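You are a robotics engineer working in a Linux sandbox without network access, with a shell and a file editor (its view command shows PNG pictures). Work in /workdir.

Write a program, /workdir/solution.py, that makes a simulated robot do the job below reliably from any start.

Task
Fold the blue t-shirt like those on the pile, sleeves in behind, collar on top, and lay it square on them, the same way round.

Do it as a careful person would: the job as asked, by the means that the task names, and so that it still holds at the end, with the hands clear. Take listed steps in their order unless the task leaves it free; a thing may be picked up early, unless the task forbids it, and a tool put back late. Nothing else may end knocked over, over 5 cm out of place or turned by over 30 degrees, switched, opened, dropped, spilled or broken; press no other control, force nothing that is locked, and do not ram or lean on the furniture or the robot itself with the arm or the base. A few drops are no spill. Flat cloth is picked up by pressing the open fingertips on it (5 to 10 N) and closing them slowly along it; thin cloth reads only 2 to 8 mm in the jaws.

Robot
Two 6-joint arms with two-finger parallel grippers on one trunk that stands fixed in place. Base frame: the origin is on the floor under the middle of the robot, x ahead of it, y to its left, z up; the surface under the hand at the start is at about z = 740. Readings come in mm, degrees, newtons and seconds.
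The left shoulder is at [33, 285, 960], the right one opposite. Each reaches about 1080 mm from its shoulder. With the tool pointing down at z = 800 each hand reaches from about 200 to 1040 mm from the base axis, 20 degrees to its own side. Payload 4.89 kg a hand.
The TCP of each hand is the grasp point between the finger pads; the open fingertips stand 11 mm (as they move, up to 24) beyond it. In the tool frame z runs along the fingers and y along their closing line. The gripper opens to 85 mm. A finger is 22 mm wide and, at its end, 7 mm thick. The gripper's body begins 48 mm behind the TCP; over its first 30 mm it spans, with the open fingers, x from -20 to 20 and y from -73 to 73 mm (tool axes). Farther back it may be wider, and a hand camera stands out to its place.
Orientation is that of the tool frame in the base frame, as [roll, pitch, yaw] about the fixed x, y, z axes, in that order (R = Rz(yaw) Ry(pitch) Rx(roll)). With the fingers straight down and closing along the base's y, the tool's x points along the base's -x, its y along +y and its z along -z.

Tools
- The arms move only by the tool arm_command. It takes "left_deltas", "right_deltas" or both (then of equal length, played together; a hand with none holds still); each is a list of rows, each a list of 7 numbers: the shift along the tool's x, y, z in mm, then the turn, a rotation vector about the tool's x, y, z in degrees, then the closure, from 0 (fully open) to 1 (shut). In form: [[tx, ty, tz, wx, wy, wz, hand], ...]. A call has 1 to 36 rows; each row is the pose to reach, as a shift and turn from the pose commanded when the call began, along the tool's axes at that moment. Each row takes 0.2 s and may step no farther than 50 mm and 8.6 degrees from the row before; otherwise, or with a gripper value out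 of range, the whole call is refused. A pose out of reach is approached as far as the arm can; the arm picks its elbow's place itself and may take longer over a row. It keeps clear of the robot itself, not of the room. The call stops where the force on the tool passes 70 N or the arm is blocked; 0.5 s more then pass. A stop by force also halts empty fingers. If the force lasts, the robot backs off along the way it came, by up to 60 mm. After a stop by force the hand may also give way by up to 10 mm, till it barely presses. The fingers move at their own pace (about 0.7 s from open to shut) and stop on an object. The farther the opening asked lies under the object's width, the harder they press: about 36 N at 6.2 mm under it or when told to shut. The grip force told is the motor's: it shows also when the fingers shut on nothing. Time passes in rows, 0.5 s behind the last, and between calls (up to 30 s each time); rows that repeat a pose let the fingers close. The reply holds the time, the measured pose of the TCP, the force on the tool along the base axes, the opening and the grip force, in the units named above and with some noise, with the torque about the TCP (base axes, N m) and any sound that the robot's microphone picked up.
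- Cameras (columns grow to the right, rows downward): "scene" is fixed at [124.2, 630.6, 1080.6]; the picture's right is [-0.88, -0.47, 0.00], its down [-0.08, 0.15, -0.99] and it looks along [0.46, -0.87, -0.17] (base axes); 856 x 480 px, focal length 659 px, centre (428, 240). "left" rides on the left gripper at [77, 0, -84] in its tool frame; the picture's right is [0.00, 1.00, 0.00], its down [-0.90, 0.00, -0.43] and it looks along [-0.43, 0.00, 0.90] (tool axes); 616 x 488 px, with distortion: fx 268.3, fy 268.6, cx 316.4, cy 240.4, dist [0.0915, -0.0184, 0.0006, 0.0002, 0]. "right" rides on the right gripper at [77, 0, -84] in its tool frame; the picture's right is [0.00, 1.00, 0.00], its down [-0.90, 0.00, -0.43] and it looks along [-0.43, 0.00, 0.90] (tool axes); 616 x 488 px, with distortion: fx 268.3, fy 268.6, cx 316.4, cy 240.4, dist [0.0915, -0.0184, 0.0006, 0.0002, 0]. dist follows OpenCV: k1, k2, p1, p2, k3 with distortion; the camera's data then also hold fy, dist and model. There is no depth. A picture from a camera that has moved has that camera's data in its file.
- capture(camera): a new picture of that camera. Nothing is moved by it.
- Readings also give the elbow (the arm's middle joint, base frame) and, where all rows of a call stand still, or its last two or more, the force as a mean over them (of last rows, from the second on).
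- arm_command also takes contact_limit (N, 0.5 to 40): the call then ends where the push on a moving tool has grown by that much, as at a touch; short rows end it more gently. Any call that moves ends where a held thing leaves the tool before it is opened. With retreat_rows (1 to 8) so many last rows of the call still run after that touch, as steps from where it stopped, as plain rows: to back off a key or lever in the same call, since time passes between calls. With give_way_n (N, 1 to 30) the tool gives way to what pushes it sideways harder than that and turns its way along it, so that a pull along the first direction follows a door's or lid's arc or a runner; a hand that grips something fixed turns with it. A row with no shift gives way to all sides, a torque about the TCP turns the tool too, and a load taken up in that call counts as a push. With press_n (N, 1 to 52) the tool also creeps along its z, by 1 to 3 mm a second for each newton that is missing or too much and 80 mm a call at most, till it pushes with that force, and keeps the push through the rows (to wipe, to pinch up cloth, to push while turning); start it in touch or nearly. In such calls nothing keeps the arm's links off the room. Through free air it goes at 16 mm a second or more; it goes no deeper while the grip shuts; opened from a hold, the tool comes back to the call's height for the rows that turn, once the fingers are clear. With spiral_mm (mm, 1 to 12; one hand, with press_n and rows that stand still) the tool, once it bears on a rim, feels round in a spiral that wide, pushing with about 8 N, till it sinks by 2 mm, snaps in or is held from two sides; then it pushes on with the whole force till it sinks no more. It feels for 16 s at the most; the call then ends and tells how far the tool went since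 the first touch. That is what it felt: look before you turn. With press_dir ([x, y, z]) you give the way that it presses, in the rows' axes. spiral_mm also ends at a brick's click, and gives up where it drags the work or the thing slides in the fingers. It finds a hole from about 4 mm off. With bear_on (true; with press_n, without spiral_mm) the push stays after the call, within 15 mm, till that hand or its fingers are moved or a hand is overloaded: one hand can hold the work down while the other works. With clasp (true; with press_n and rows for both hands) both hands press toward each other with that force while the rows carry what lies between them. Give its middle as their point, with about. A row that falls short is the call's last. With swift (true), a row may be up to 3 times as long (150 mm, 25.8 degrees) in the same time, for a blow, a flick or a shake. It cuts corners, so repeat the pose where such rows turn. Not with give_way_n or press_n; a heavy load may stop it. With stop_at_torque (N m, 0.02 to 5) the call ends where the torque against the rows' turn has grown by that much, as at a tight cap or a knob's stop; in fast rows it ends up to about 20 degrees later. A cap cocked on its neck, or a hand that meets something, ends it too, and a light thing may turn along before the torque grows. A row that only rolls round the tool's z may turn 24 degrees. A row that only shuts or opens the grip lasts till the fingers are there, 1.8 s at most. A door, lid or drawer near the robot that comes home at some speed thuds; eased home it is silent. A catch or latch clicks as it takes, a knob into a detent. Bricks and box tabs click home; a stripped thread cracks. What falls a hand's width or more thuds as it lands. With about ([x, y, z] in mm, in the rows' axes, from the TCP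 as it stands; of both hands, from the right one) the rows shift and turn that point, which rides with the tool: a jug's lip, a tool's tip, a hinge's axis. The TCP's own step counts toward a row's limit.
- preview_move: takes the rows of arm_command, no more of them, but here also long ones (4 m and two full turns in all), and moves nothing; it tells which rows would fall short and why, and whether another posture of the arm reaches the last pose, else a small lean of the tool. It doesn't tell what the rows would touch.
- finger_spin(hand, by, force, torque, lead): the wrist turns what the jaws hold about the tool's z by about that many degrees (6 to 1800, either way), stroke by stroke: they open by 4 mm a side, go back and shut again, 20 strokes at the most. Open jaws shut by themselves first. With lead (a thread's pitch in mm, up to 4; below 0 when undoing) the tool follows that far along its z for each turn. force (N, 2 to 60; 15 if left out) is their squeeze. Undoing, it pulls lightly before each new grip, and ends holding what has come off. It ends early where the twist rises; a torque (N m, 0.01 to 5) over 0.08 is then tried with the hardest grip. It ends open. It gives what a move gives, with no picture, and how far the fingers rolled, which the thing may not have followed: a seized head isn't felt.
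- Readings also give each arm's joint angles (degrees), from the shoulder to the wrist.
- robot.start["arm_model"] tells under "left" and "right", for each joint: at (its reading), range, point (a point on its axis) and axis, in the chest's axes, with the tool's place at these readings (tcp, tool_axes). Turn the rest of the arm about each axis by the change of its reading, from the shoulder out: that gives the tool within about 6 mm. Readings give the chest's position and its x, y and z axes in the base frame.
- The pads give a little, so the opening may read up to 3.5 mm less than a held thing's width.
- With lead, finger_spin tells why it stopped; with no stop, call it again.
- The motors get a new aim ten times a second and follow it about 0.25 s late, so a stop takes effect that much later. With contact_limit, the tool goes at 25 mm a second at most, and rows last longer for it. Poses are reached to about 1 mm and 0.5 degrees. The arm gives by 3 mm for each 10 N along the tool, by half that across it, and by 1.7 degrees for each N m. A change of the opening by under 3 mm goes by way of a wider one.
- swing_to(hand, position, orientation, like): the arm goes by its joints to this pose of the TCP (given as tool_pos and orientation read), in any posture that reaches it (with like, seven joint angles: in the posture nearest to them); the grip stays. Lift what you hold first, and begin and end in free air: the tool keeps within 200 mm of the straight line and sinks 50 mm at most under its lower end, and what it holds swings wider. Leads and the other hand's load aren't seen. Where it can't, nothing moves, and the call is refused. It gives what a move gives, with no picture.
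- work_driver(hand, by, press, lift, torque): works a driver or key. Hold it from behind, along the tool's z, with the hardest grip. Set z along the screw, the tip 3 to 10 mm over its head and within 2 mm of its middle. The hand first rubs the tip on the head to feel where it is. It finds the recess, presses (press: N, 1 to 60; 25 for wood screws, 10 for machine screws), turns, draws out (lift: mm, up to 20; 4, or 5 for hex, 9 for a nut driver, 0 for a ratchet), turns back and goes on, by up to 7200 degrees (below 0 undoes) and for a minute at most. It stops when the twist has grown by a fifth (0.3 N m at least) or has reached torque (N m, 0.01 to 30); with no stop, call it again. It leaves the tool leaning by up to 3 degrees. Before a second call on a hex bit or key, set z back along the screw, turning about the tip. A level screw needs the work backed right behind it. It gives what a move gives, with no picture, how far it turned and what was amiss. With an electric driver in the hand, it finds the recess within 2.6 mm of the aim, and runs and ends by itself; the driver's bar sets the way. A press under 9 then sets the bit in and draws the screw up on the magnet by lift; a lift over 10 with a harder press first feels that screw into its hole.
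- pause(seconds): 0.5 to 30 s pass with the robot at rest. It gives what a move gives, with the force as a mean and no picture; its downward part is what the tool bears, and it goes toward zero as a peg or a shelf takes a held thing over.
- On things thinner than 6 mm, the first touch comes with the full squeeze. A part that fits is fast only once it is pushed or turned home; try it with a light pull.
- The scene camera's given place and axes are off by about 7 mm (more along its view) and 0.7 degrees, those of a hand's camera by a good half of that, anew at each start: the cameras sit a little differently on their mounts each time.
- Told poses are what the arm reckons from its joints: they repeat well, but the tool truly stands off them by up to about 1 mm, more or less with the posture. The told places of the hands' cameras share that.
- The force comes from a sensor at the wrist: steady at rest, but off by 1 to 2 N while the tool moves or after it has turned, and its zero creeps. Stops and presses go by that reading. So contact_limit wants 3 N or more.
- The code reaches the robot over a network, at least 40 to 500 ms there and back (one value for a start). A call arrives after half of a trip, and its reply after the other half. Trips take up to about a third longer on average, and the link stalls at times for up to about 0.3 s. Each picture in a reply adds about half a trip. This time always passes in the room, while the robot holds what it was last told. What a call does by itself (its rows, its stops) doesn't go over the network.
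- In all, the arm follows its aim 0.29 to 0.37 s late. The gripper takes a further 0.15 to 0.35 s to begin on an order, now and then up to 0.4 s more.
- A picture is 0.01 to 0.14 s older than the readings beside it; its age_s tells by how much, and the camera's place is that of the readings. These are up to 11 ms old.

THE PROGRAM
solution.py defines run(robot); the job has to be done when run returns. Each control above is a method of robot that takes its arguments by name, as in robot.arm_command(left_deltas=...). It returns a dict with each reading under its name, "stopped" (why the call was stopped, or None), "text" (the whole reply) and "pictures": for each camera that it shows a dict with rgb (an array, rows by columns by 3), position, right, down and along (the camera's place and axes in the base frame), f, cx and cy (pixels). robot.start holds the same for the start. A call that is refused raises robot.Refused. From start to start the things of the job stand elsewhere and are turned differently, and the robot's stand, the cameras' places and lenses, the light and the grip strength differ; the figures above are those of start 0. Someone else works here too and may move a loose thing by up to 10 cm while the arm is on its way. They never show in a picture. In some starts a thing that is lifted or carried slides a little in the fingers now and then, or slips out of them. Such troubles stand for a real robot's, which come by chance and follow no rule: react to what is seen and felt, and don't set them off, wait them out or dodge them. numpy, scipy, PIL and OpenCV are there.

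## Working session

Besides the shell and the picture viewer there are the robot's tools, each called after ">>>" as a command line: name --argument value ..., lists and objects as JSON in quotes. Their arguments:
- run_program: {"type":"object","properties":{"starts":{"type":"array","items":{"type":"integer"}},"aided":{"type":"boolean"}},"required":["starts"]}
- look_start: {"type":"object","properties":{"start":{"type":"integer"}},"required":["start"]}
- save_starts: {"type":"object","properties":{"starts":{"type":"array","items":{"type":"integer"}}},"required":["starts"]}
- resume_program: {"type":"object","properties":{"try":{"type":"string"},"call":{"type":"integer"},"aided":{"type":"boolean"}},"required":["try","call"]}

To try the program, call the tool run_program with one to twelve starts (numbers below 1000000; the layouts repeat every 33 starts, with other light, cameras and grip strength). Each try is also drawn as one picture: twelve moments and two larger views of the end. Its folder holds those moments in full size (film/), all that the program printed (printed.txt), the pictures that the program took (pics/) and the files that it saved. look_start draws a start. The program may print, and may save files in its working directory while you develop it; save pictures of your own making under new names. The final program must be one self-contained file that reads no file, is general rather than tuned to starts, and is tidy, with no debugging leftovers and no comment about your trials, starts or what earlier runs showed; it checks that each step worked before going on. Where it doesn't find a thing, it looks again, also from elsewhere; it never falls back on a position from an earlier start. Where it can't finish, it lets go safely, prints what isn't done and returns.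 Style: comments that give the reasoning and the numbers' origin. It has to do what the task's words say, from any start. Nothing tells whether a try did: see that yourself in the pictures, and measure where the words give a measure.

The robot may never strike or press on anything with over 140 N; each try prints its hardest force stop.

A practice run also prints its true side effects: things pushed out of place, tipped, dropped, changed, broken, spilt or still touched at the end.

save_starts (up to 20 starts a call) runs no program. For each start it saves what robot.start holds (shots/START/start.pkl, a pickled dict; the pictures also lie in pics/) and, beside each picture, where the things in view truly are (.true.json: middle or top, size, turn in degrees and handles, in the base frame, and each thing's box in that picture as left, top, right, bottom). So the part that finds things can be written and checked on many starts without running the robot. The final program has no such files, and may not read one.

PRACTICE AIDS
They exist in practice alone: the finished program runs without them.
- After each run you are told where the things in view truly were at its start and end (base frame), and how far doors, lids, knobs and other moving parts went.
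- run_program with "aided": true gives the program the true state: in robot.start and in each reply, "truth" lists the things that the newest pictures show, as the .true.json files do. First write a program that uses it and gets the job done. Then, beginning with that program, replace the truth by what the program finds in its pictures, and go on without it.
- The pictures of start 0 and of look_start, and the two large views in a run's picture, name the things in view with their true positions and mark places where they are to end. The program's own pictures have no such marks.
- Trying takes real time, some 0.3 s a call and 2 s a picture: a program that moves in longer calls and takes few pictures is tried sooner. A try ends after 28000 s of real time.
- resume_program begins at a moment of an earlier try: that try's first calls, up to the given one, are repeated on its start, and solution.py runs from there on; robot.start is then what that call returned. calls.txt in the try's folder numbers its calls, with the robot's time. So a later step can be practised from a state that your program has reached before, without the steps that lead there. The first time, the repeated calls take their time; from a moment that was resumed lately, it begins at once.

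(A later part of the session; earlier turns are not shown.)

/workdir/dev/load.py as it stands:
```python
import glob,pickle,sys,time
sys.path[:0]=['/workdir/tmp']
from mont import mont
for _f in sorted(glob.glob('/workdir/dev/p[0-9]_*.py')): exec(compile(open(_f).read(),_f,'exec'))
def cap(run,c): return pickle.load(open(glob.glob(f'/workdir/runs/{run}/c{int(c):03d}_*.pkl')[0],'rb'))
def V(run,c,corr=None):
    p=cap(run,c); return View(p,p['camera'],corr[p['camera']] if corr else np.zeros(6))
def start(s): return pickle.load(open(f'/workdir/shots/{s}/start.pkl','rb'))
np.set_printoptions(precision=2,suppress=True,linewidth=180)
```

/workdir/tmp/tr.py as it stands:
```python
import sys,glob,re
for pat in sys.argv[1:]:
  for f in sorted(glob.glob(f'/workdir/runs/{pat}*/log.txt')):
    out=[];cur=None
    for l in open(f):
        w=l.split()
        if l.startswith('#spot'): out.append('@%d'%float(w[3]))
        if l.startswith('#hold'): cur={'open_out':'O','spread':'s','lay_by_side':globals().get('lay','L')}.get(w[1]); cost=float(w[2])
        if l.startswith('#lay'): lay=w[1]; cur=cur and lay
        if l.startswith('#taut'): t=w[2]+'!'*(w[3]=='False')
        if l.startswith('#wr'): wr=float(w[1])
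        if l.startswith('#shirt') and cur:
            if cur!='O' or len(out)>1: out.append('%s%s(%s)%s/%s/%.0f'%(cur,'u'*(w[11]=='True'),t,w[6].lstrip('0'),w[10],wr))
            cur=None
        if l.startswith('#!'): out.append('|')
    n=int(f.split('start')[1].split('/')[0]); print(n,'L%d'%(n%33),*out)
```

```bash
cd /workdir/tmp; python3 tr.py 041; python3 hc.py 041; grep -h -A1 '#! faults' ../runs/041*/printed.txt ../runs/041*/log* 2>/dev/null | head -60; ls ../runs/041_start665 | head -50
```

```text
660 L0 @280 B(342!).988/13/11 | | | | |
663 L3 @260 B(343!).999/10/10 |
665 L5 @290 B(343!).989/21/8 s(344!).997/11/8 | | Ou(143!).587/120/72 Ou(448!).571/120/102 O(447!).433/247/98 O(448!).434/238/93 O(449!).428/257/92 O(448!).406/267/92 O(448!).414/263/92 O(448!).415/266/91 O(448!).407/264/93 O(448!).405/265/94 O(449!).391/267/99 O(448!).367/256/96 O(448!).329/294/117 |
669 L9 @270 B(330).935/22/14 s(343!).992/14/9 | | | Ou(141).408/149/61 Ou(320).456/149/62 Ou(435!).600/207/62 Ou(447!).518/223/51 O(448!).438/249/42 O(447!).449/246/45 O(447!).477/249/44 O(448!).422/265/41 O(448!).439/257/42 O(447!).441/252/39 O(448!).446/250/40 O(449!).447/250/39 O(447!).448/247/39 |
671 L11 @290 B(343!).975/24/12 s(343!)1.013/16/7 |
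673 L13 @290 B(343!)1.013/10/8 | B(343!)1.029/11/8 | | Ou(143).664/146/60 A(261).777/85/24 B(316).885/79/18 s(281).829/61/21 A(295).822/74/22 B(343!).996/13/13 |
674 L14 @290 B(343!)1.007/10/10 | O(189).478/159/32 O(385).442/187/30 O(411).368/203/31 O(420).344/204/31 O(420).272/208/36 O(424).249/296/33 O(425).250/282/36 Ou(437!).586/227/55 Ou(448!).693/152/53 B(337).987/31/12 |
676 L16 @110 B(342!)1.008/14/9 | | Ou(144!).689/97/61 B(344!).810/70/38 A(344!)1.015/14/14 s(343!)1.030/10/11 |
679 L19 @90 B(313).867/64/19 s(343!).979/14/20 s(343!).988/14/15 A(342!)1.008/9/10 |
681 L21 @270 B(343!).982/19/14 s(344!)1.010/16/12 | | Ou(141).734/65/75 B(344!).889/60/22 s(344!).901/64/20 s(343!).839/70/32 A(344!)1.033/14/9 |
685 L25 @90 B(238).764/94/20 A(342!).996/14/10 |
688 L28 @290 B(343!)1.017/11/12 |
 80 673A z812 v-57 | fold  89  82  81 | corner  27 420  10 | pinch 2.8 u63 | packet  65  45  13 | g 7.2 lean -12
 62 663A z810 v-57 | fold  91  89  86 | corner  30 421   9 | pinch 3.3 u66 | packet  25  32   7 | g 8.1 lean -4
 55 688B z809 v-60 | fold  95  86  83 | corner  12 426  16 | pinch 2.8 u63 | packet  17  35   6 | g 7.5 lean -12
 54 673B z811 v-54 | fold  85  72  66 | corner   1 420  14 | pinch 6.4 u49 | packet  14  35   5 | g 6.8 lean -11
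 53 665A z755 v-60 | fold  -2  98 136 | corner 135 417  16 | pinch 3.3 u129 | packet 133 427  15 | g 2.7 lean 0
 49 676A z804 v-67 | fold  88  89  83 | corner  16 419   8 | pinch 4.7 u64 | packet  16  39   9 | g 7.9 lean -3
 49 681B z807 v-61 | fold  90  83  82 | corner  12 422  13 | pinch 5.9 u62 | packet  28  55   9 | g 7.9 lean -4
 47 665B z753 v-60 | fold 159 166  33 | corner 165 376  12 | pinch 2.4 u197 | packet 157 383  13 | g 2.4 lean -2
 47 688A z808 v-59 | fold  90  80  81 | corner  18 416  12 | pinch 3.2 u61 | packet  20  34   7 | g 7.5 lean -3
 44 676B z812 v-61 | fold  89  81  76 | corner  14 426  10 | pinch 7.2 u56 | packet  15  35  14 | g 7.6 lean -24
 41 660B z742 v-49 | fold  95  90  88 | corner  28 431  17 | pinch 8.8 u-238 | packet  33  36  11 | g 4.4 lean -1
 38 660A z751 v-56 | fold  87  84  79 | corner  14 420  10 | pinch 8.4 u379 | packet  31  32   7 | g 2.4 lean -3
 38 679B z810 v-57 | fold  97  90  87 | corner  25 417  15 | pinch 2.8 u67 | packet  22  36   6 | g 6.8 lean -12
 38 681A z808 v-65 | fold  86  79  78 | corner  18 423  20 | pinch 5.3 u59 | packet   3  40   6 | g 7.7 lean -24
 29 685A z814 v-61 | fold  87  81  79 | corner  24 414  22 | pinch 2.9 u59 | packet  15  47   7 | g 8.0 lean -11
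 28 669B z749 v-75 | fold 166 163 163 | corner  97  43   9 | pinch 6.1 u147 | packet  84  37   9 | g 3.0 lean 11
 26 669A z747 v-67 | fold -64 -144 -144 | corner -164 324   5 | pinch 6.8 u243 | packet -170 309   7 | g 3.4 lean 0
 26 674A z817 v-15 | fold  88  74  71 | corner  26 413  11 | pinch 2.8 u57 | packet   8  66   9 | g 8.0 lean -8
 24 674B z811 v-21 | fold  82  71  66 | corner   1 406   6 | pinch 2.8 u53 | packet   4  64  11 | g 7.2 lean -8
 23 671B z809 v-71 | fold  98  86  79 | corner  26 417  14 | pinch 3.1 u59 | packet   4  38  12 | g 7.8 lean -12
 22 685B z815 v-59 | fold  85  82  79 | corner  14 423  18 | pinch 3.6 u60 | packet   5  37   4 | g 8.0 lean -4
 16 663B z820 v-59 | fold  88  75  75 | corner  11 416  13 | pinch 3.6 u56 | packet  23  45   7 | g 8.1 lean -23
24
[ 40.  86.  81.  74.  26. 399.  13.   4.  81.  25.  82.   9.   6.  -8.]
[ 15.  42.  52.  51.  56.  77.   4.   2. 101.  56. 112.   3.   2.   8.]
[ 1.    0.05  0.18  0.17  0.22  0.21 -0.11 -0.05 -0.06  0.36  0.09  0.29 -0.03  0.  ]
#! faults []
#final [2, 7] ang -0.2 [188, 231] h 91 full 0.92 print 2031 [-1, 30] {'top_z': 835.0}
--
#! faults []
#final [3, 5] ang 0.9 [192, 231] h 85 full 0.93 print 2054 [-8, 34] {'top_z': 838.0}
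--
#! faults []
#final [0, 3] ang 0.3 [196, 224] h 91 full 0.93 print 1958 [-2, 25] {'top_z': 835.0}
--
#! faults []
#final [-4, -1] ang -1.5 [185, 212] h 91 full 0.93 print 1496 [1, 28] {'top_z': 839.0}
--
#! faults []
#final [0, 1] ang 1.3 [189, 229] h 88 full 0.94 print 1987 [-4, 29] {'top_z': 834.0}
--
#! faults []
#final [2, 4] ang -0.4 [191, 230] h 94 full 0.93 print 1987 [-4, 22] {'top_z': 840.0}
--
#! faults []
#final [0, 6] ang -1.0 [195, 235] h 94 full 0.92 print 2031 [-8, 30] {'top_z': 837.0}
--
#! faults []
#final [-4, 6] ang -1.5 [193, 243] h 91 full 0.92 print 2090 [-9, 27] {'top_z': 846.0}
--
#! faults []
#final [0, 4] ang -1.7 [193, 226] h 88 full 0.92 print 1998 [2, 32] {'top_z': 839.0}
--
#! faults []
#final [-2, 0] ang -0.9 [194, 234] h 88 full 0.93 print 2102 [-4, 31] {'top_z': 834.0}
--
#! faults []
#final [-4, 5] ang -2.8 [194, 229] h 88 full 0.92 print 2003 [-1, 35] {'top_z': 839.0}
--
#! faults []
#final [-2, 7] ang -2.0 [198, 234] h 88 full 0.92 print 2034 [-2, 30] {'top_z': 838.0}
--
#! faults []
#final [0, 3] ang 0.8 [198, 232] h 88 full 0.93 print 2123 [3, 25] {'top_z': 836.0}
--
#! faults []
#final [-2, 5] ang -2.4 [191, 223] h 91 full 0.91 print 1816 [-1, 28] {'top_z': 836.0}
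--
#! faults []
#final [0, 5] ang -2.4 [201, 234] h 88 full 0.92 print 2077 [-5, 29] {'top_z': 836.0}
c001_left.pkl
c002_right.pkl
c004_left.pkl
c005_right.pkl
c007_left.pkl
c008_right.pkl
c011_left.pkl
c012_right.pkl
c015_left.pkl
c016_right.pkl
c019_left.pkl
c020_right.pkl
c022_left.pkl
c023_right.pkl
c036_left.pkl
c037_right.pkl
c050_left.pkl
c051_right.pkl
c064_left.pkl
c065_right.pkl
c067_left.pkl
c068_right.pkl
c070_left.pkl
c071_right.pkl
c083_left.pkl
c084_right.pkl
c095_left.pkl
c096_right.pkl
c098_left.pkl
c099_right.pkl
c101_left.pkl
c102_right.pkl
c104_left.pkl
c105_right.pkl
c115_left.pkl
c116_right.pkl
c128_left.pkl
c129_right.pkl
c138_scene.pkl
c144_left.pkl
c145_right.pkl
c147_left.pkl
c148_right.pkl
c149_scene.pkl
c154_left.pkl
c155_right.pkl
c157_left.pkl
c158_right.pkl
c172_left.pkl
c173_right.pkl
```

```bash
cd /workdir/tmp; cat seq.py; grep -c . ../runs/041_start674/printed.txt; ls ../runs/041_start674 | grep -v pk
```

```text
"""seq.py out px cols picks run_startN...: the looks of runs in the shirt's own axes (picks: python slice/indices or f for the final view)"""
exec(open('/workdir/dev/load.py').read())
import json,os
px,cols=int(sys.argv[2]),int(sys.argv[3]); picks=sys.argv[4].split(',')
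class Q:
    def __init__(s,A,c,half): t=np.linspace(-half,half,px); s.c,s.half=np.array(c),half; s.xy=A.world(np.stack(np.meshgrid(-t+c[0],t+c[1]),-1))
    def px(s,uv): return np.rint(((np.array(uv)-s.c)*[-1,1]/s.half+1)/2*(px-1)).astype('i4')
ims=[];L=[]
for r in sys.argv[5:]:
    d=f'/workdir/runs/{r}/'; corr=pickle.load(open(d+'corr.pk','rb')); S=sorted(glob.glob(d+'s[0-9]*.pk')); n=int(r.split('start')[1]); tag=''.join(l[2:].strip() for l in open(d+'log.txt') if l.startswith('#V'))
    for k in picks:
        try:
            if k=='s':
                im=pickle.load(open(sorted(glob.glob(d+'c*scene.pkl'))[-1],'rb')); v=View(im,'scene'); t=max([t for f in glob.glob(f'/workdir/shots/{n%33}/pics/*.true.json') for t in json.load(open(f))['things'] if t['name'].startswith('folded')],key=lambda t:t['centre'][2]); u,w=v.pixels(np.array(t['centre'],float)); h=int(170*659/np.linalg.norm(v.position-t['centre'])); im=cv2.resize(cv2.getRectSubPix(v.rgb,(2*h,2*h),(float(u),float(w))),(px,px))
            elif k[0]=='f':
                t=max([t for f in glob.glob(f'/workdir/shots/{n%33}/pics/*.true.json') for t in json.load(open(f))['things'] if t['name'].startswith('folded')],key=lambda t:t['centre'][2])
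                c=int(sorted(glob.glob(d+'c*t.pkl'))[-4+int(k[1:] or 0)].split('/')[-1][1:4]); q=Q(Axes(t['centre'][:2],t['yaw']+90),(0,0),170); im=V(r,c,corr).from_above(q,80)[0].copy()
                for g,col in((0,(255,0,0)),(15,(255,255,0))): cv2.polylines(im,[q.px(np.array([(1,1),(1,-1),(-1,-1),(-1,1)])*[94.5+g,114.5+g])],True,col,1)
            else:
                f=S[int(k)]; s=pickle.load(open(f,'rb')); c=int(f.split('/')[-1][1:4]); A=Axes(s['origin'],s['collar']); l=A.local(s['outline']); q=Q(A,(l.min(0)+l.max(0))/2,max(np.ptp(l,axis=0).max()/2+20,170)); im=V(r,c-1,corr).from_above(q,6)[0].copy()
                for u in(-92,0,92):
                    for v in range(0,420,15): cv2.circle(im,tuple(q.px((u,v))),0,(255,0,0))
                for v in(0,222,405):
                    for u in range(-150,150,15): cv2.circle(im,tuple(q.px((u,v))),0,(255,0,0))
            g=np.percentile(im[...,2],90); im=(np.clip(im/g,0,1.05)**2*228).astype('u1')
        except IndexError: im=np.zeros((px,px,3),'u1')
        ims.append(im[...,::-1].copy()); L.append(f'{n} {tag}' if k==picks[0] else '')
cv2.imwrite(sys.argv[1],mont(ims,cols,1,L))
1
calls.txt
film
film.png
log.txt
pics
printed.txt
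solution.py
```

```bash
cd /workdir/tmp; rm -f a.png b.png; python3 seq.py a.png 300 6 0,1,2,3,4,5,6,7,8,9,10,11,12,13,14,15,16,17 041_start674;  python3 seq.py b.png 300 6 5,6,7,8,9,-1 041_start665 041_start669; grep -E '^#(shirt|hold|width|!)' ../runs/041_start674/log.txt | cut -c1-220 | head -28
```

```text
#shirt 23 [285, -210] 168.3 spread 0.230 misfit 38.7 flaw 297 False L [93, 180, 202] W [[-50, 150], [-47, 158], [15, 155]]
#hold open_out 12.1 ways l0,r0 [('down', [[360, -176, 745, 23, -26, -11], [480, -402, 740, 43, 0, 0]]), ('laid', [[972, -22, 753, -14, 20, -17], [926, -286, 748, 6, 0, 0]])]
#width [2.8, 3.6]
#shirt 37 [1016, -61] 16.4 spread 0.846 misfit 15.5 flaw 53 False L [428, 431, 425] W [[-105, 115], [-204, 177], [-153, 175], [-151, 148], [-148, 142]]
#hold lay_by_side 19.0 ways r0,l0 [('down', [[581, -59, 741, 61, -2, -4], [799, 79, 741, 16, -4, -1]]), ('laid', [[716, -110, 748, -24, 0, 0], [910, -370, 748, -69, 0, 0]])]
#width [2.8, 2.8]
#shirt 54 [744, -547] 291.2 spread 1.007 misfit 3.8 flaw 10 False L [431, 434, 435] W [[-184, 180], [-240, 234], [-196, 163], [-162, 159], [-161, 158]]
#hold fold_side 8.7 ways r0,l-12 [('down', [[453, -225, 745, 99, 4, -28], [482, -530, 740, 111, 0, 0]]), ('laid', [[546, -189, 752, 130, 0, 0], [721, -432, 752, 142, 0, 0]])]
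#width [3.2, 2.4]
#shirt 74 [742, -547] 291.4 spread 0.755 misfit 0.0 flaw 92 False L [430, 431, 432] W [[-96, 180], [-94, 235], [-94, 164], [-92, 159], [-79, 157]]
#hold fold_side 1.1 ways r0,l0 [('down', [[727, -108, 740, -69, 0, 0], [922, -365, 740, -69, 0, 0]]), ('laid', [[640, -152, 752, -97, 0, 0], [688, -451, 752, -97, 0, 0]])]
#width [3.2, 3.2]
#shirt 89 [742, -546] 291.4 spread 0.533 misfit 0.0 flaw 91 False L [430, 433, 433] W [[-96, 99], [-95, 100], [-94, 100], [-92, 98], [-79, 89]]
#hold bring_round 1.4 ways r-56,l-73 [('down', [[598, -179, 747, -17, 0, 0], [720, -491, 747, 146, 0, 0]]), ('laid', [[773, -88, 744, -88, 0, 0], [516, -303, 744, 74, 0, 0]])]
#width [0.0, 0.0]
#shirt 106 [541, -409] 235.2 spread 0.584 misfit 0.0 flaw 83 False L [432, 436, 434] W [[-112, 109], [-102, 109], [-98, 105], [-102, 100], [-99, 90]]
#hold fold_hem 3.9 ways r0,l0 [('down', [[721, -17, 744, -35, -2, -10], [843, -96, 744, 145, -6, -8]]), ('laid', [[513, -316, 762, -38, -7, -9], [629, -402, 762, 142, -9, 7]])]
#width [3.6, 3.2]
#shirt 120 [542, -404] 235.4 spread 0.300 misfit 0.0 flaw 224 False L [221, 223, 224] W [[-113, 108], [-102, 108], [-102, 104]]
#! the hem did not fold up to the pile's size
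#shirt 126 [467, -150] 143.7 spread 0.312 misfit 43.0 flaw 157 False L [310, 315, 320] W [[96, 120], [-54, 141], [-59, 162], [-62, 162]]
#hold open_out 8.7 ways r0,l0 [('down', [[600, -186, 740, -193, 0, 0], [496, -344, 740, -72, 0, 0]]), ('laid', [[632, -276, 750, -82, 12, 2], [829, -310, 748, 39, 0, 0]])]
#width [6.4, 2.4]
#shirt 142 [568, -234] 205.1 spread 0.478 misfit 36.9 flaw 159 False L [311, 306, 298] W [[-5, 116], [-118, 154], [-126, 189], [-161, 89]]
#hold open_out 6.9 ways l0,r0 [('down', [[769, 31, 740, -9, 0, 0], [781, -339, 740, 0, 0, 0]]), ('laid', [[866, -203, 754, -32, 30, -19], [736, -562, 748, -23, 0, 0]])]
#width [2.4, 2.8]
#shirt 156 [599, -372] 184.3 spread 0.442 misfit 33.6 flaw 187 False L [288, 271, 267] W [[2, 160], [-78, 209], [-123, 181], [-161, -28]]
#hold open_out 17.8 ways l0,r0 [('down', [[871, -200, 746, -26, 29, -14], [726, -564, 740, -14, 0, 0]]), ('laid', [[870, -193, 754, -24, 33, -14], [732, -573, 748, -12, 0, 0]])]
```

View /workdir/tmp/a.png

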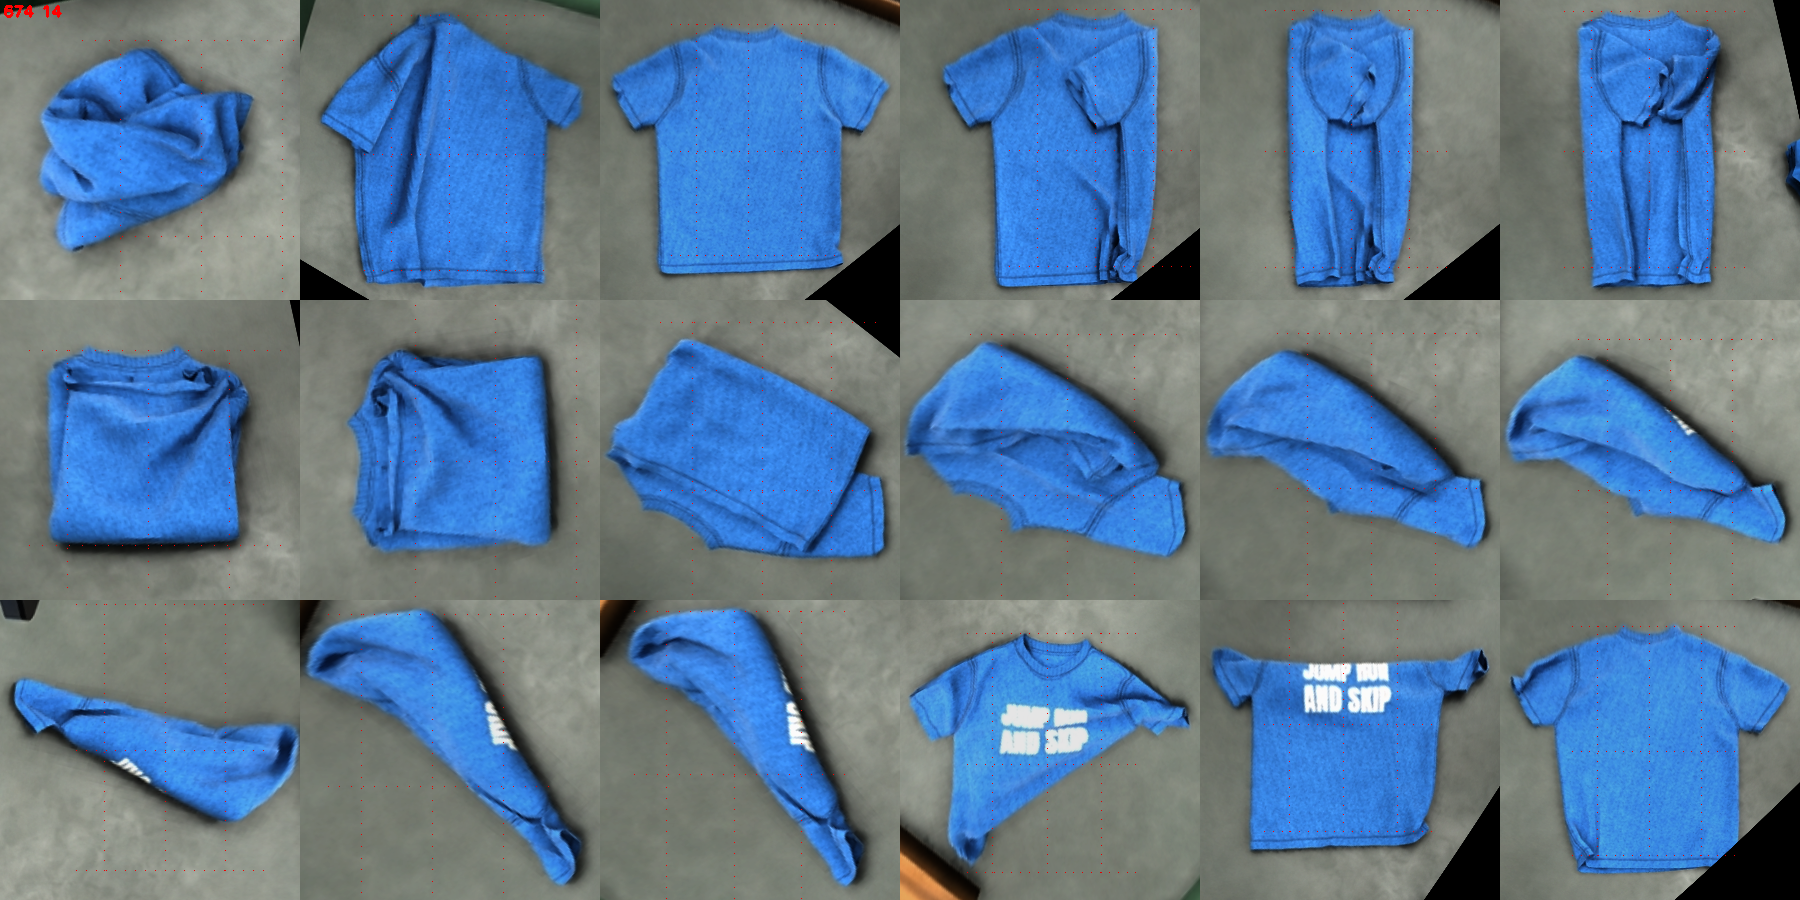

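View /workdir/tmp/b.png

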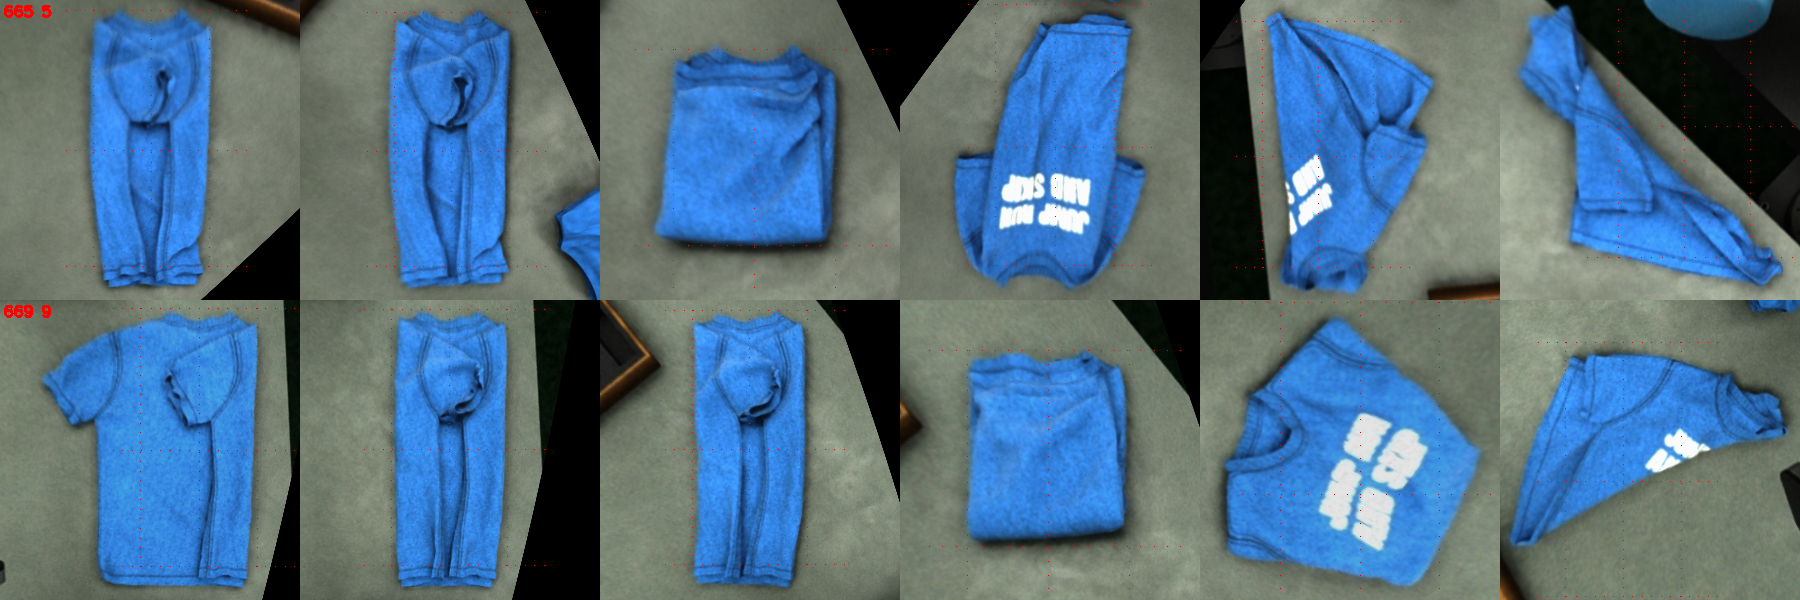

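```bash
cd /workdir/runs; grep -E '^#! ' 03[3-9]*/log.txt 04*/log.txt | grep -v 'faults \[\]' | sed 's#/log.txt:\#!##' | cut -c1-130; grep -A1 -E '^#hold open_out' 041_start6{60,65,69,73,76,81}/log.txt | grep -A1 ', 81[0-9], ' | grep width; python3 - <<'EOF'
import glob,re,ast,numpy as np
R=[]
for f in sorted(glob.glob('/workdir/runs/03[4-9]*/log.txt')+glob.glob('/workdir/runs/04*/log.txt')):
    L=[l for l in open(f) if l.startswith(('#shirt','#hold'))]
    for i,l in enumerate(L):
        if l.startswith('#hold bring') and i+1<len(L) and L[i+1].startswith('#shirt'):
            g=lambda s:(np.array(ast.literal_eval(s.split(' W ')[1])),float(re.search(r'\] (\S+) spread',s)[1]))
            (a,ca),(b,cb)=g(L[i-1]),g(L[i+1])
            if a.shape==b.shape: R.append((np.ptp(b,axis=1)[:3].mean()-np.ptp(a,axis=1)[:3].mean(),f.split('/')[3],int(f.split('start')[1].split('/')[0])%33,round(cb-ca),np.ptp(a,axis=1),np.ptp(b,axis=1)))
for r in sorted(R,key=lambda r:-r[0])[:14]: print(*r)
print(len(R),np.median([r[0] for r in R]))
EOF
```

```text
034_start436 faults ['cloth sticks out by over 15 mm']
034_start441 the shirt will not lie flat within reach
034_start446 the hem did not fold up to the pile's size
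034_start449 no loose shirt is to be seen beside the pile
034_start449 no loose shirt is to be seen beside the pile
034_start451 faults ['cloth sticks out by over 15 mm']
034_start455 a move fell short (stopped in row 16 (left hand): the held thing left the tool; the commanded pose is now the measure
035_start436 faults ['it does not lie face up, the same way round']
035_start453 faults ['cloth sticks out by over 15 mm']
035_start479 the hem did not fold up to the pile's size
036_start504 the shirt will not lie flat within reach
036_start508 a side did not fold in straight
036_start509 a side did not fold in straight
037_start530 the shirt will not lie flat within reach
037_start538 the cloth is out of reach
037_start542 the hem was folded up past the collar
037_start543 the shirt will not lie flat within reach
037_start550 a side did not fold in straight
037_start559 faults ['cloth sticks out by over 15 mm']
038_start571 a side did not fold in straight
038_start571 the cloth is out of reach
038_start576 the shirt will not lie flat within reach
038_start592 a side did not fold in straight
038_start592 a hand holds no cloth
039_start596 the shirt lost its shape as it was slid
039_start601 faults ['cloth sticks out by over 15 mm']
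039_start604 the cloth is out of reach
039_start614 forced
039_start620 forced
039_start622 forced
040_start627 a side did not fold in straight
040_start632 a side did not fold in straight
040_start641 the shirt will not lie flat within reach
040_start652 no loose shirt is to be seen beside the pile
041_start660 forced
041_start660 a hand holds no cloth
041_start660 the cloth could not be pinched
041_start660 the cloth could not be pinched
041_start665 forced
041_start665 the shirt will not lie flat within reach
041_start669 forced
041_start669 a move fell short (stopped in row 9 (right hand): the held thing left the tool; the commanded pose is now the measure
041_start669 the shirt will not lie flat within reach
041_start673 a side did not fold in straight
041_start673 forced
041_start674 the hem did not fold up to the pile's size
041_start676 forced
041_start681 forced
17.0 041_start674 14 -56 [195 195 194 190 168] [221 211 203 202 189]
5.666666666666686 038_start572 11 -59 [177 181 181 183 175] [186 187 183 185 179]
3.6666666666666856 036_start502 7 -146 [181 181 177 173 156] [185 186 179 176 155]
3.0 037_start541 13 -68 [181 181 180 177 162] [182 185 184 181 170]
2.333333333333343 036_start501 6 -45 [188 188 187 180 152] [189 190 191 184 162]
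2.333333333333343 037_start542 14 -58 [176 186 184 172 150] [177 188 188 175 164]
2.333333333333343 041_start669 9 -36 [170 174 172 170 162] [173 175 175 169 161]
2.0 041_start681 21 -50 [186 186 178 167 142] [187 187 182 171 151]
1.6666666666666856 038_start563 2 -94 [184 178 159 163 163] [184 178 164 165 164]
1.3333333333333144 041_start688 28 -90 [193 193 191 181 160] [196 194 191 186 168]
1.0 038_start582 21 -51 [189 186 175 170 156] [190 186 177 172 163]
1.0 039_start621 27 -91 [176 179 178 167 147] [176 180 180 175 160]
1.0 041_start673 13 -71 [179 181 179 171 148] [180 182 180 176 154]
0.6666666666666856 039_start622 28 -68 [182 174 174 167 157] [181 176 175 169 160]
60 -0.3333333333333286
```

```bash
cd /workdir/runs; for n in 660 665 669 673 676 681; do echo == $n; grep -E '^#(!|width|taut|hold)' 041_start$n/log.txt | grep -A4 forced | cut -c1-150; done; grep -E '^#(shirt|hold|width|!)' 041_start673/log.txt | cut -c1-220 | sed -n 7,12p; grep -v '^#' 041_start660/log.txt | sed -n '128,150p' | cut -c1-200; cd ../tmp; rm -f a.png; python3 seq.py a.png 300 6 2,3,4,-1,f,s 041_start673 041_start674 041_start663
```

```text
== 660
#! forced
#hold open_out 3.9 ways l0,r0 [('down', [[598, 367, 813, -61, 6, -11], [590, 238, 813, 56, 7, 10]]), ('laid', [[791, -114, 750, -98, -2, -12], [703, -
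#width [2.4, 4.4]
#taut 104 138 True
#! a hand holds no cloth
== 665
#! forced
#hold open_out 8.9 ways l0,r0 [('down', [[649, 119, 812, -84, 1, -8], [608, -7, 812, 57, 4, 7]]), ('laid', [[572, -455, 755, -155, 4, -38], [436, -455
#width [2.1, 1.5]
#taut 119 143 False
#hold open_out 4.9 ways r0,l-12 [('down', [[614, -68, 743, -44, -11, 11], [433, -464, 740, -24, 0, 0]]), ('laid', [[313, -63, 748, -21, 0, 0], [313, -
== 669
#! forced
#hold open_out 7.1 ways l0,r0 [('down', [[768, 296, 813, -58, 6, -10], [755, 167, 813, 54, 7, 10]]), ('laid', [[878, -149, 753, -81, 16, -22], [810, -
#width [2.7, 1.1]
#! a move fell short (stopped in row 9 (right hand): the held thing left the tool; the commanded pose is now the measured one)
#hold open_out 9.6 ways r0,l0 [('down', [[595, 321, 813, -125, -9, -13], [574, 192, 813, -62, -6, 11]]), ('laid', [[599, -279, 750, -34, 10, -7], [734
== 673
#! forced
#hold open_out 4.9 ways l0,r0 [('down', [[488, 216, 812, -63, 4, -7], [490, 85, 813, 67, 5, 11]]), ('laid', [[563, -377, 751, -144, -3, -17], [429, -4
#width [2.0, 4.4]
#taut 111 143 True
#hold lay_by_side 48.2 ways r0,l60 [('down', [[467, -433, 745, -135, -20, -20], [349, -280, 743, -60, 6, -10]]), ('laid', [[453, -77, 748, 19, 0, 0], 
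== 676
#! forced
#hold open_out 2.9 ways l0,r0 [('down', [[675, 327, 812, -74, 2, -8], [646, 198, 812, 65, 3, 7]]), ('laid', [[821, 45, 748, -40, 0, 0], [868, -83, 750
#width [2.2, 2.5]
#taut 118 144 False
#hold lay_by_side 14.9 ways l-24,r0 [('down', [[802, -206, 745, 7, 24, 3], [517, -259, 740, -14, 0, 0]]), ('laid', [[354, -52, 748, 123, 0, 0], [547, 
== 681
#! forced
#hold open_out 5.5 ways l0,r0 [('down', [[649, 184, 812, -71, 3, -8], [633, 53, 812, 71, 3, 8]]), ('laid', [[791, -241, 753, -83, 15, -22], [745, -369
#width [2.0, 5.9]
#taut 119 141 True
#hold lay_by_side 35.8 ways r0,l60 [('down', [[388, -322, 747, 1, -36, 0], [699, -434, 743, -14, -12, 3]]), ('laid', [[780, -26, 748, -53, 0, 0], [873
#shirt 52 [724, -423] 289.6 spread 1.013 misfit 4.4 flaw 10 False L [433, 434, 437] W [[-184, 190], [-237, 241], [-165, 166], [-159, 159], [-157, 155]]
#hold fold_side 0.8 ways r0,l0 [('down', [[454, -82, 740, -70, 0, 0], [463, -401, 740, 110, 0, 0]]), ('laid', [[542, -58, 752, -39, 0, 0], [705, -309, 752, 141, 0, 0]])]
#width [3.6, 2.4]
#shirt 71 [726, -424] 290.1 spread 0.726 misfit 0.0 flaw 121 False L [370, 426, 437] W [[-90, 187], [-90, 241], [-89, 198], [-84, 159], [-47, 154]]
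#! a side did not fold in straight
#shirt 77 [814, -389] 304.1 spread 0.729 misfit 23.9 flaw 108 False L [392, 430, 435] W [[-159, 171], [-164, 161], [-144, 118], [-119, 135], [-69, 153]]
128 capture right {'own_corners': [[555.0, 341.0, 815.0], [544.0, 263.0, 812.0], [523.0, 326.0, 819.0], [525.0, 272.0, 819.0]], 'neck': [611.0, 295.0, 804.0], 'lies_open': 0.3, 'top_z': 835.0}
129 capture scene {'own_corners': [[555.0, 341.0, 815.0], [544.0, 263.0, 812.0], [523.0, 326.0, 819.0], [525.0, 272.0, 819.0]], 'neck': [611.0, 295.0, 804.0], 'lies_open': 0.3, 'top_z': 835.0}
130 arm_c 2  t=269.1 w=1179 |L p 495 353 1066 f -0.4 0.3 0.7 g 44.0 |R p 501 230 1061 f 11.0 3.3 -5.4 g 44.4
131 arm_c 16  t=273.8 w=1183 |L p 617 228 999 f 0.2 -0.2 0.8 g 44.0 |R p 648 -229 1059 f 4.7 1.3 -2.5 g 44.4
132 arm_c 12  t=277.2 w=1185 |L p 563 401 1048 f 0.9 0.0 1.1 g 44.0 |R p 555 206 1047 f 4.5 0.9 -1.4 g 44.4
133 arm_c 1  t=279.4 w=1187 |L p 562 400 1048 f 0.9 -0.4 0.7 g 85.2 |R p 555 206 1047 f 4.3 1.3 -1.4 g 85.2
134 capture left {'own_corners': [[555.0, 341.0, 815.0], [544.0, 263.0, 812.0], [523.0, 326.0, 819.0], [525.0, 272.0, 819.0]], 'neck': [611.0, 295.0, 804.0], 'lies_open': 0.3, 'top_z': 835.0}
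135 capture right {'own_corners': [[555.0, 341.0, 815.0], [544.0, 263.0, 812.0], [523.0, 326.0, 819.0], [525.0, 272.0, 819.0]], 'neck': [611.0, 295.0, 804.0], 'lies_open': 0.3, 'top_z': 835.0}
136 arm_c 18  t=284.2 w=1193 |L p 494 353 1066 f 0.2 0.7 0.2 g 85.2 |R p 501 229 1061 f 10.9 3.2 -6.1 g 85.2
137 capture left {'own_corners': [[555.0, 341.0, 815.0], [544.0, 263.0, 812.0], [523.0, 326.0, 819.0], [525.0, 272.0, 819.0]], 'neck': [611.0, 295.0, 804.0], 'lies_open': 0.3, 'top_z': 835.0}
138 capture right {'own_corners': [[555.0, 341.0, 815.0], [544.0, 263.0, 812.0], [523.0, 326.0, 819.0], [525.0, 272.0, 819.0]], 'neck': [611.0, 295.0, 804.0], 'lies_open': 0.3, 'top_z': 835.0}
139 arm_c 9  t=287.9 w=1198 |L p 597 369 924 f -1.5 -0.5 0.2 g 44.0 |R p 587 234 924 f 8.2 2.5 -4.2 g 44.4
140 pause 0 {'seconds': 0.5} t=289.0 w=1199 |L p 597 369 924 f -1.8 0.3 -0.2 g 44.0 |R p 587 234 924 f 8.2 2.3 -4.3 g 44.4
141 arm_c 5  t=290.7 w=1204 |L p 595 371 836 f -1.9 0.5 0.3 g 44.0 |R p 587 234 836 f 8.7 2.3 -4.2 g 44.4
142 arm_c 6 {'press_n': 6.8, 'press_dir': [0.20620418539662969, 0.0051234376547122235, 0.9784955719427204]} t=292.7 w=1227 |L p 576 361 832 f 0.8 1.8 4.6 g 2.4 |R p 587 234 836 f 8.6 2.4 -4.2 g 44.4
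143 arm_c 6 {'press_n': 2.7, 'press_dir': [0.20961856290382175, -0.0034131004391733805, 0.9777772797685209]} t=294.7 w=1257 |L p 576 361 832 f 0.1 1.7 3.9 g 2.4 |R p 571 245 831 f 11.7 -0.4 3.3 g 0.0
144 arm_c 7  t=296.9 w=1287 |L p 576 361 832 f -0.7 2.6 4.6 g 2.4 |R p 579 238 831 f 8.1 2.0 -2.3 g 44.8
145 arm_c 6 {'press_n': 4.7, 'press_dir': [0.20449605184179032, -0.00683372803813137, 0.9788435344539087]} t=299.7 w=1328 |L p 576 360 832 f -0.9 2.2 4.0 g 2.4 |R p 564 248 832 f 11.4 0.0 8.2 g 4.4
146 arm_c 12  t=303.1 w=1368 |L p 452 157 1163 f -2.2 1.0 -0.4 g 2.4 |R p 381 67 1158 f 6.3 2.4 -3.3 g 4.0
147 arm_c 6 {'contact_limit': 3} t=305.1 w=1383 |L p 464 170 1163 f -0.8 -0.7 -0.3 g 2.4 |R p 370 54 1158 f 0.1 -0.4 0.1 g 0.0 stopped in row 6 (right hand): the held thing left the tool; the commande
148 arm_c 19  t=309.9 w=1417 |L p 789 -111 774 f -1.1 0.6 0.5 g 2.4 |R p 706 -215 772 f 0.0 -0.6 -0.2 g 0.0
149 arm_c 22  t=315.0 w=1452 |L p 597 372 875 f -0.4 -0.5 0.4 g 2.4 |R p 585 233 872 f 2.8 0.5 -1.4 g 0.0
150 arm_c 2  t=316.8 w=1463 |L p 597 372 875 f 0.4 -0.5 0.4 g 44.4 |R p 585 233 872 f 3.2 0.6 -1.3 g 44.0
```

View /workdir/tmp/a.png

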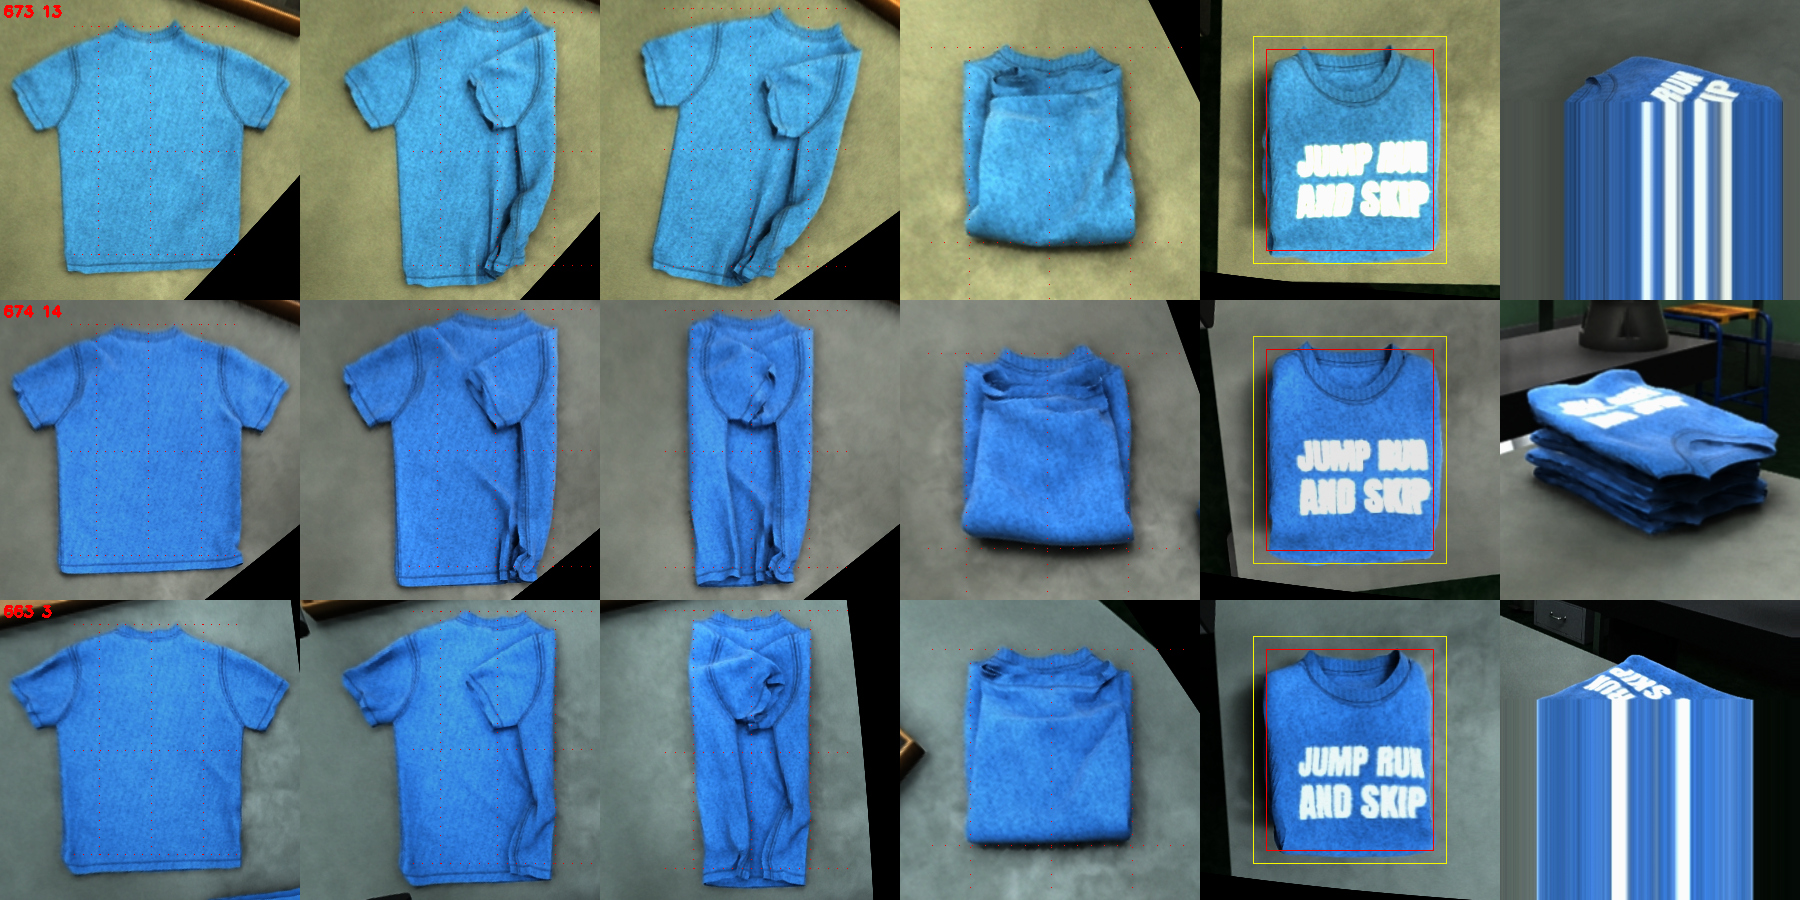

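```bash
cd /workdir/tmp; for r in 030 031 032 033 034 035 036 037 038 039 040; do python3 tr.py $r 2>/dev/null | grep -E ' Ou?\(' | sed "s/^/$r /" | cut -c1-420; done; cat jb.py | head -70
```

```text
034 446 L17 @280 B(307).881/42/27 A(342!).996/14/13 B(343!)1.025/11/10 | O(281!).225/269/31 O(278).220/274/58 O(263).282/248/39 O(306!).401/174/39 O(385!).729/98/26 B(343!).990/13/9 |
034 455 L26 @180 | O(343!).247/258/52 O(285!).459/195/54 O(428!).704/144/30 B(342!).967/35/11 A(343!)1.031/15/8 |
037 538 L10 @250 B(224).612/145/29 O(449!).611/206/62 |
038 571 L10 @250 B(344!).985/12/12 s(342!)1.002/12/12 A(344!).990/17/11 | O(445).400/173/53 O(434).758/91/33 B(195).570/178/41 |
038 592 L31 @280 B(343!).878/42/15 s(343!).973/14/11 B(342!)1.029/12/8 | O(447!).449/198/32 |
039 604 L10 @250 B(301).881/49/15 B(280).922/29/15 B(270).954/41/13 B(269).969/29/13 B(279).984/24/11 | O(408).735/81/39 B(342!)1.032/13/8 |
039 614 L20 @90 B(343!)1.005/12/8 | O(403).756/79/29 B(344!).701/93/40 A(343!).861/75/27 s(343!).952/20/16 s(344!).967/18/16 B(343!).966/15/14 s(343!).989/12/12 |
039 620 L26 @100 B(281).899/42/15 A(343!).992/23/15 s(343!)1.004/14/12 | O(414).797/74/32 B(343!).684/93/35 A(342!).981/23/12 s(343!).988/16/10 |
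039 622 L28 @290 B(343!).949/31/16 s(343!).961/13/16 s(344!).981/12/13 | O(431!).707/101/44 B(344!).925/35/15 s(342!).972/17/10 A(341).951/22/15 s(343!)1.008/12/8 |
exec(open('/workdir/dev/load.py').read())
sys.path.insert(0,'/workdir/dev'); import fake,os
def job(n):
    M=pickle.load(open(f'/workdir/tmp/maps/{n}.pkl','rb')); s=Job(fake.Fake(n,globals())); s.map=Patch(M['c'],800,4.); s.top=M['top']; p=Folded.__new__(Folded); vars(p).update(M['pile']); p.axes=Axes(*p.axes); s.note_pile(p); return s
if __name__=='__main__':
  C=range(100,291,10); print('  ',*['%3d'%c for c in C])
  for n in range(33):
    if not os.path.exists(f'maps/{n}.pkl'): continue
    s=job(n); cells=s.map.xy[::2,::2][s.room[::2,::2]>130]; out=[]
    for c in C:
        A=centred(PATTERN,cells[:,None],np.full((len(cells),1),float(c))); m=s.map.sample(s.room,A.world(PATTERN[::2])).min(1)
        hem=A.world(np.array([[0,420.]]))[:,0]; far=np.max([np.linalg.norm(hem-a.base[:2],axis=1) for a in s.body.arms.values()],0)
        out.append(np.max(m[far<1040],initial=-99))
    print('%2d'%n,*['%3d'%x for x in out],'pile',s.pile.axes.origin.round(),round(s.pile.axes.collar))
```

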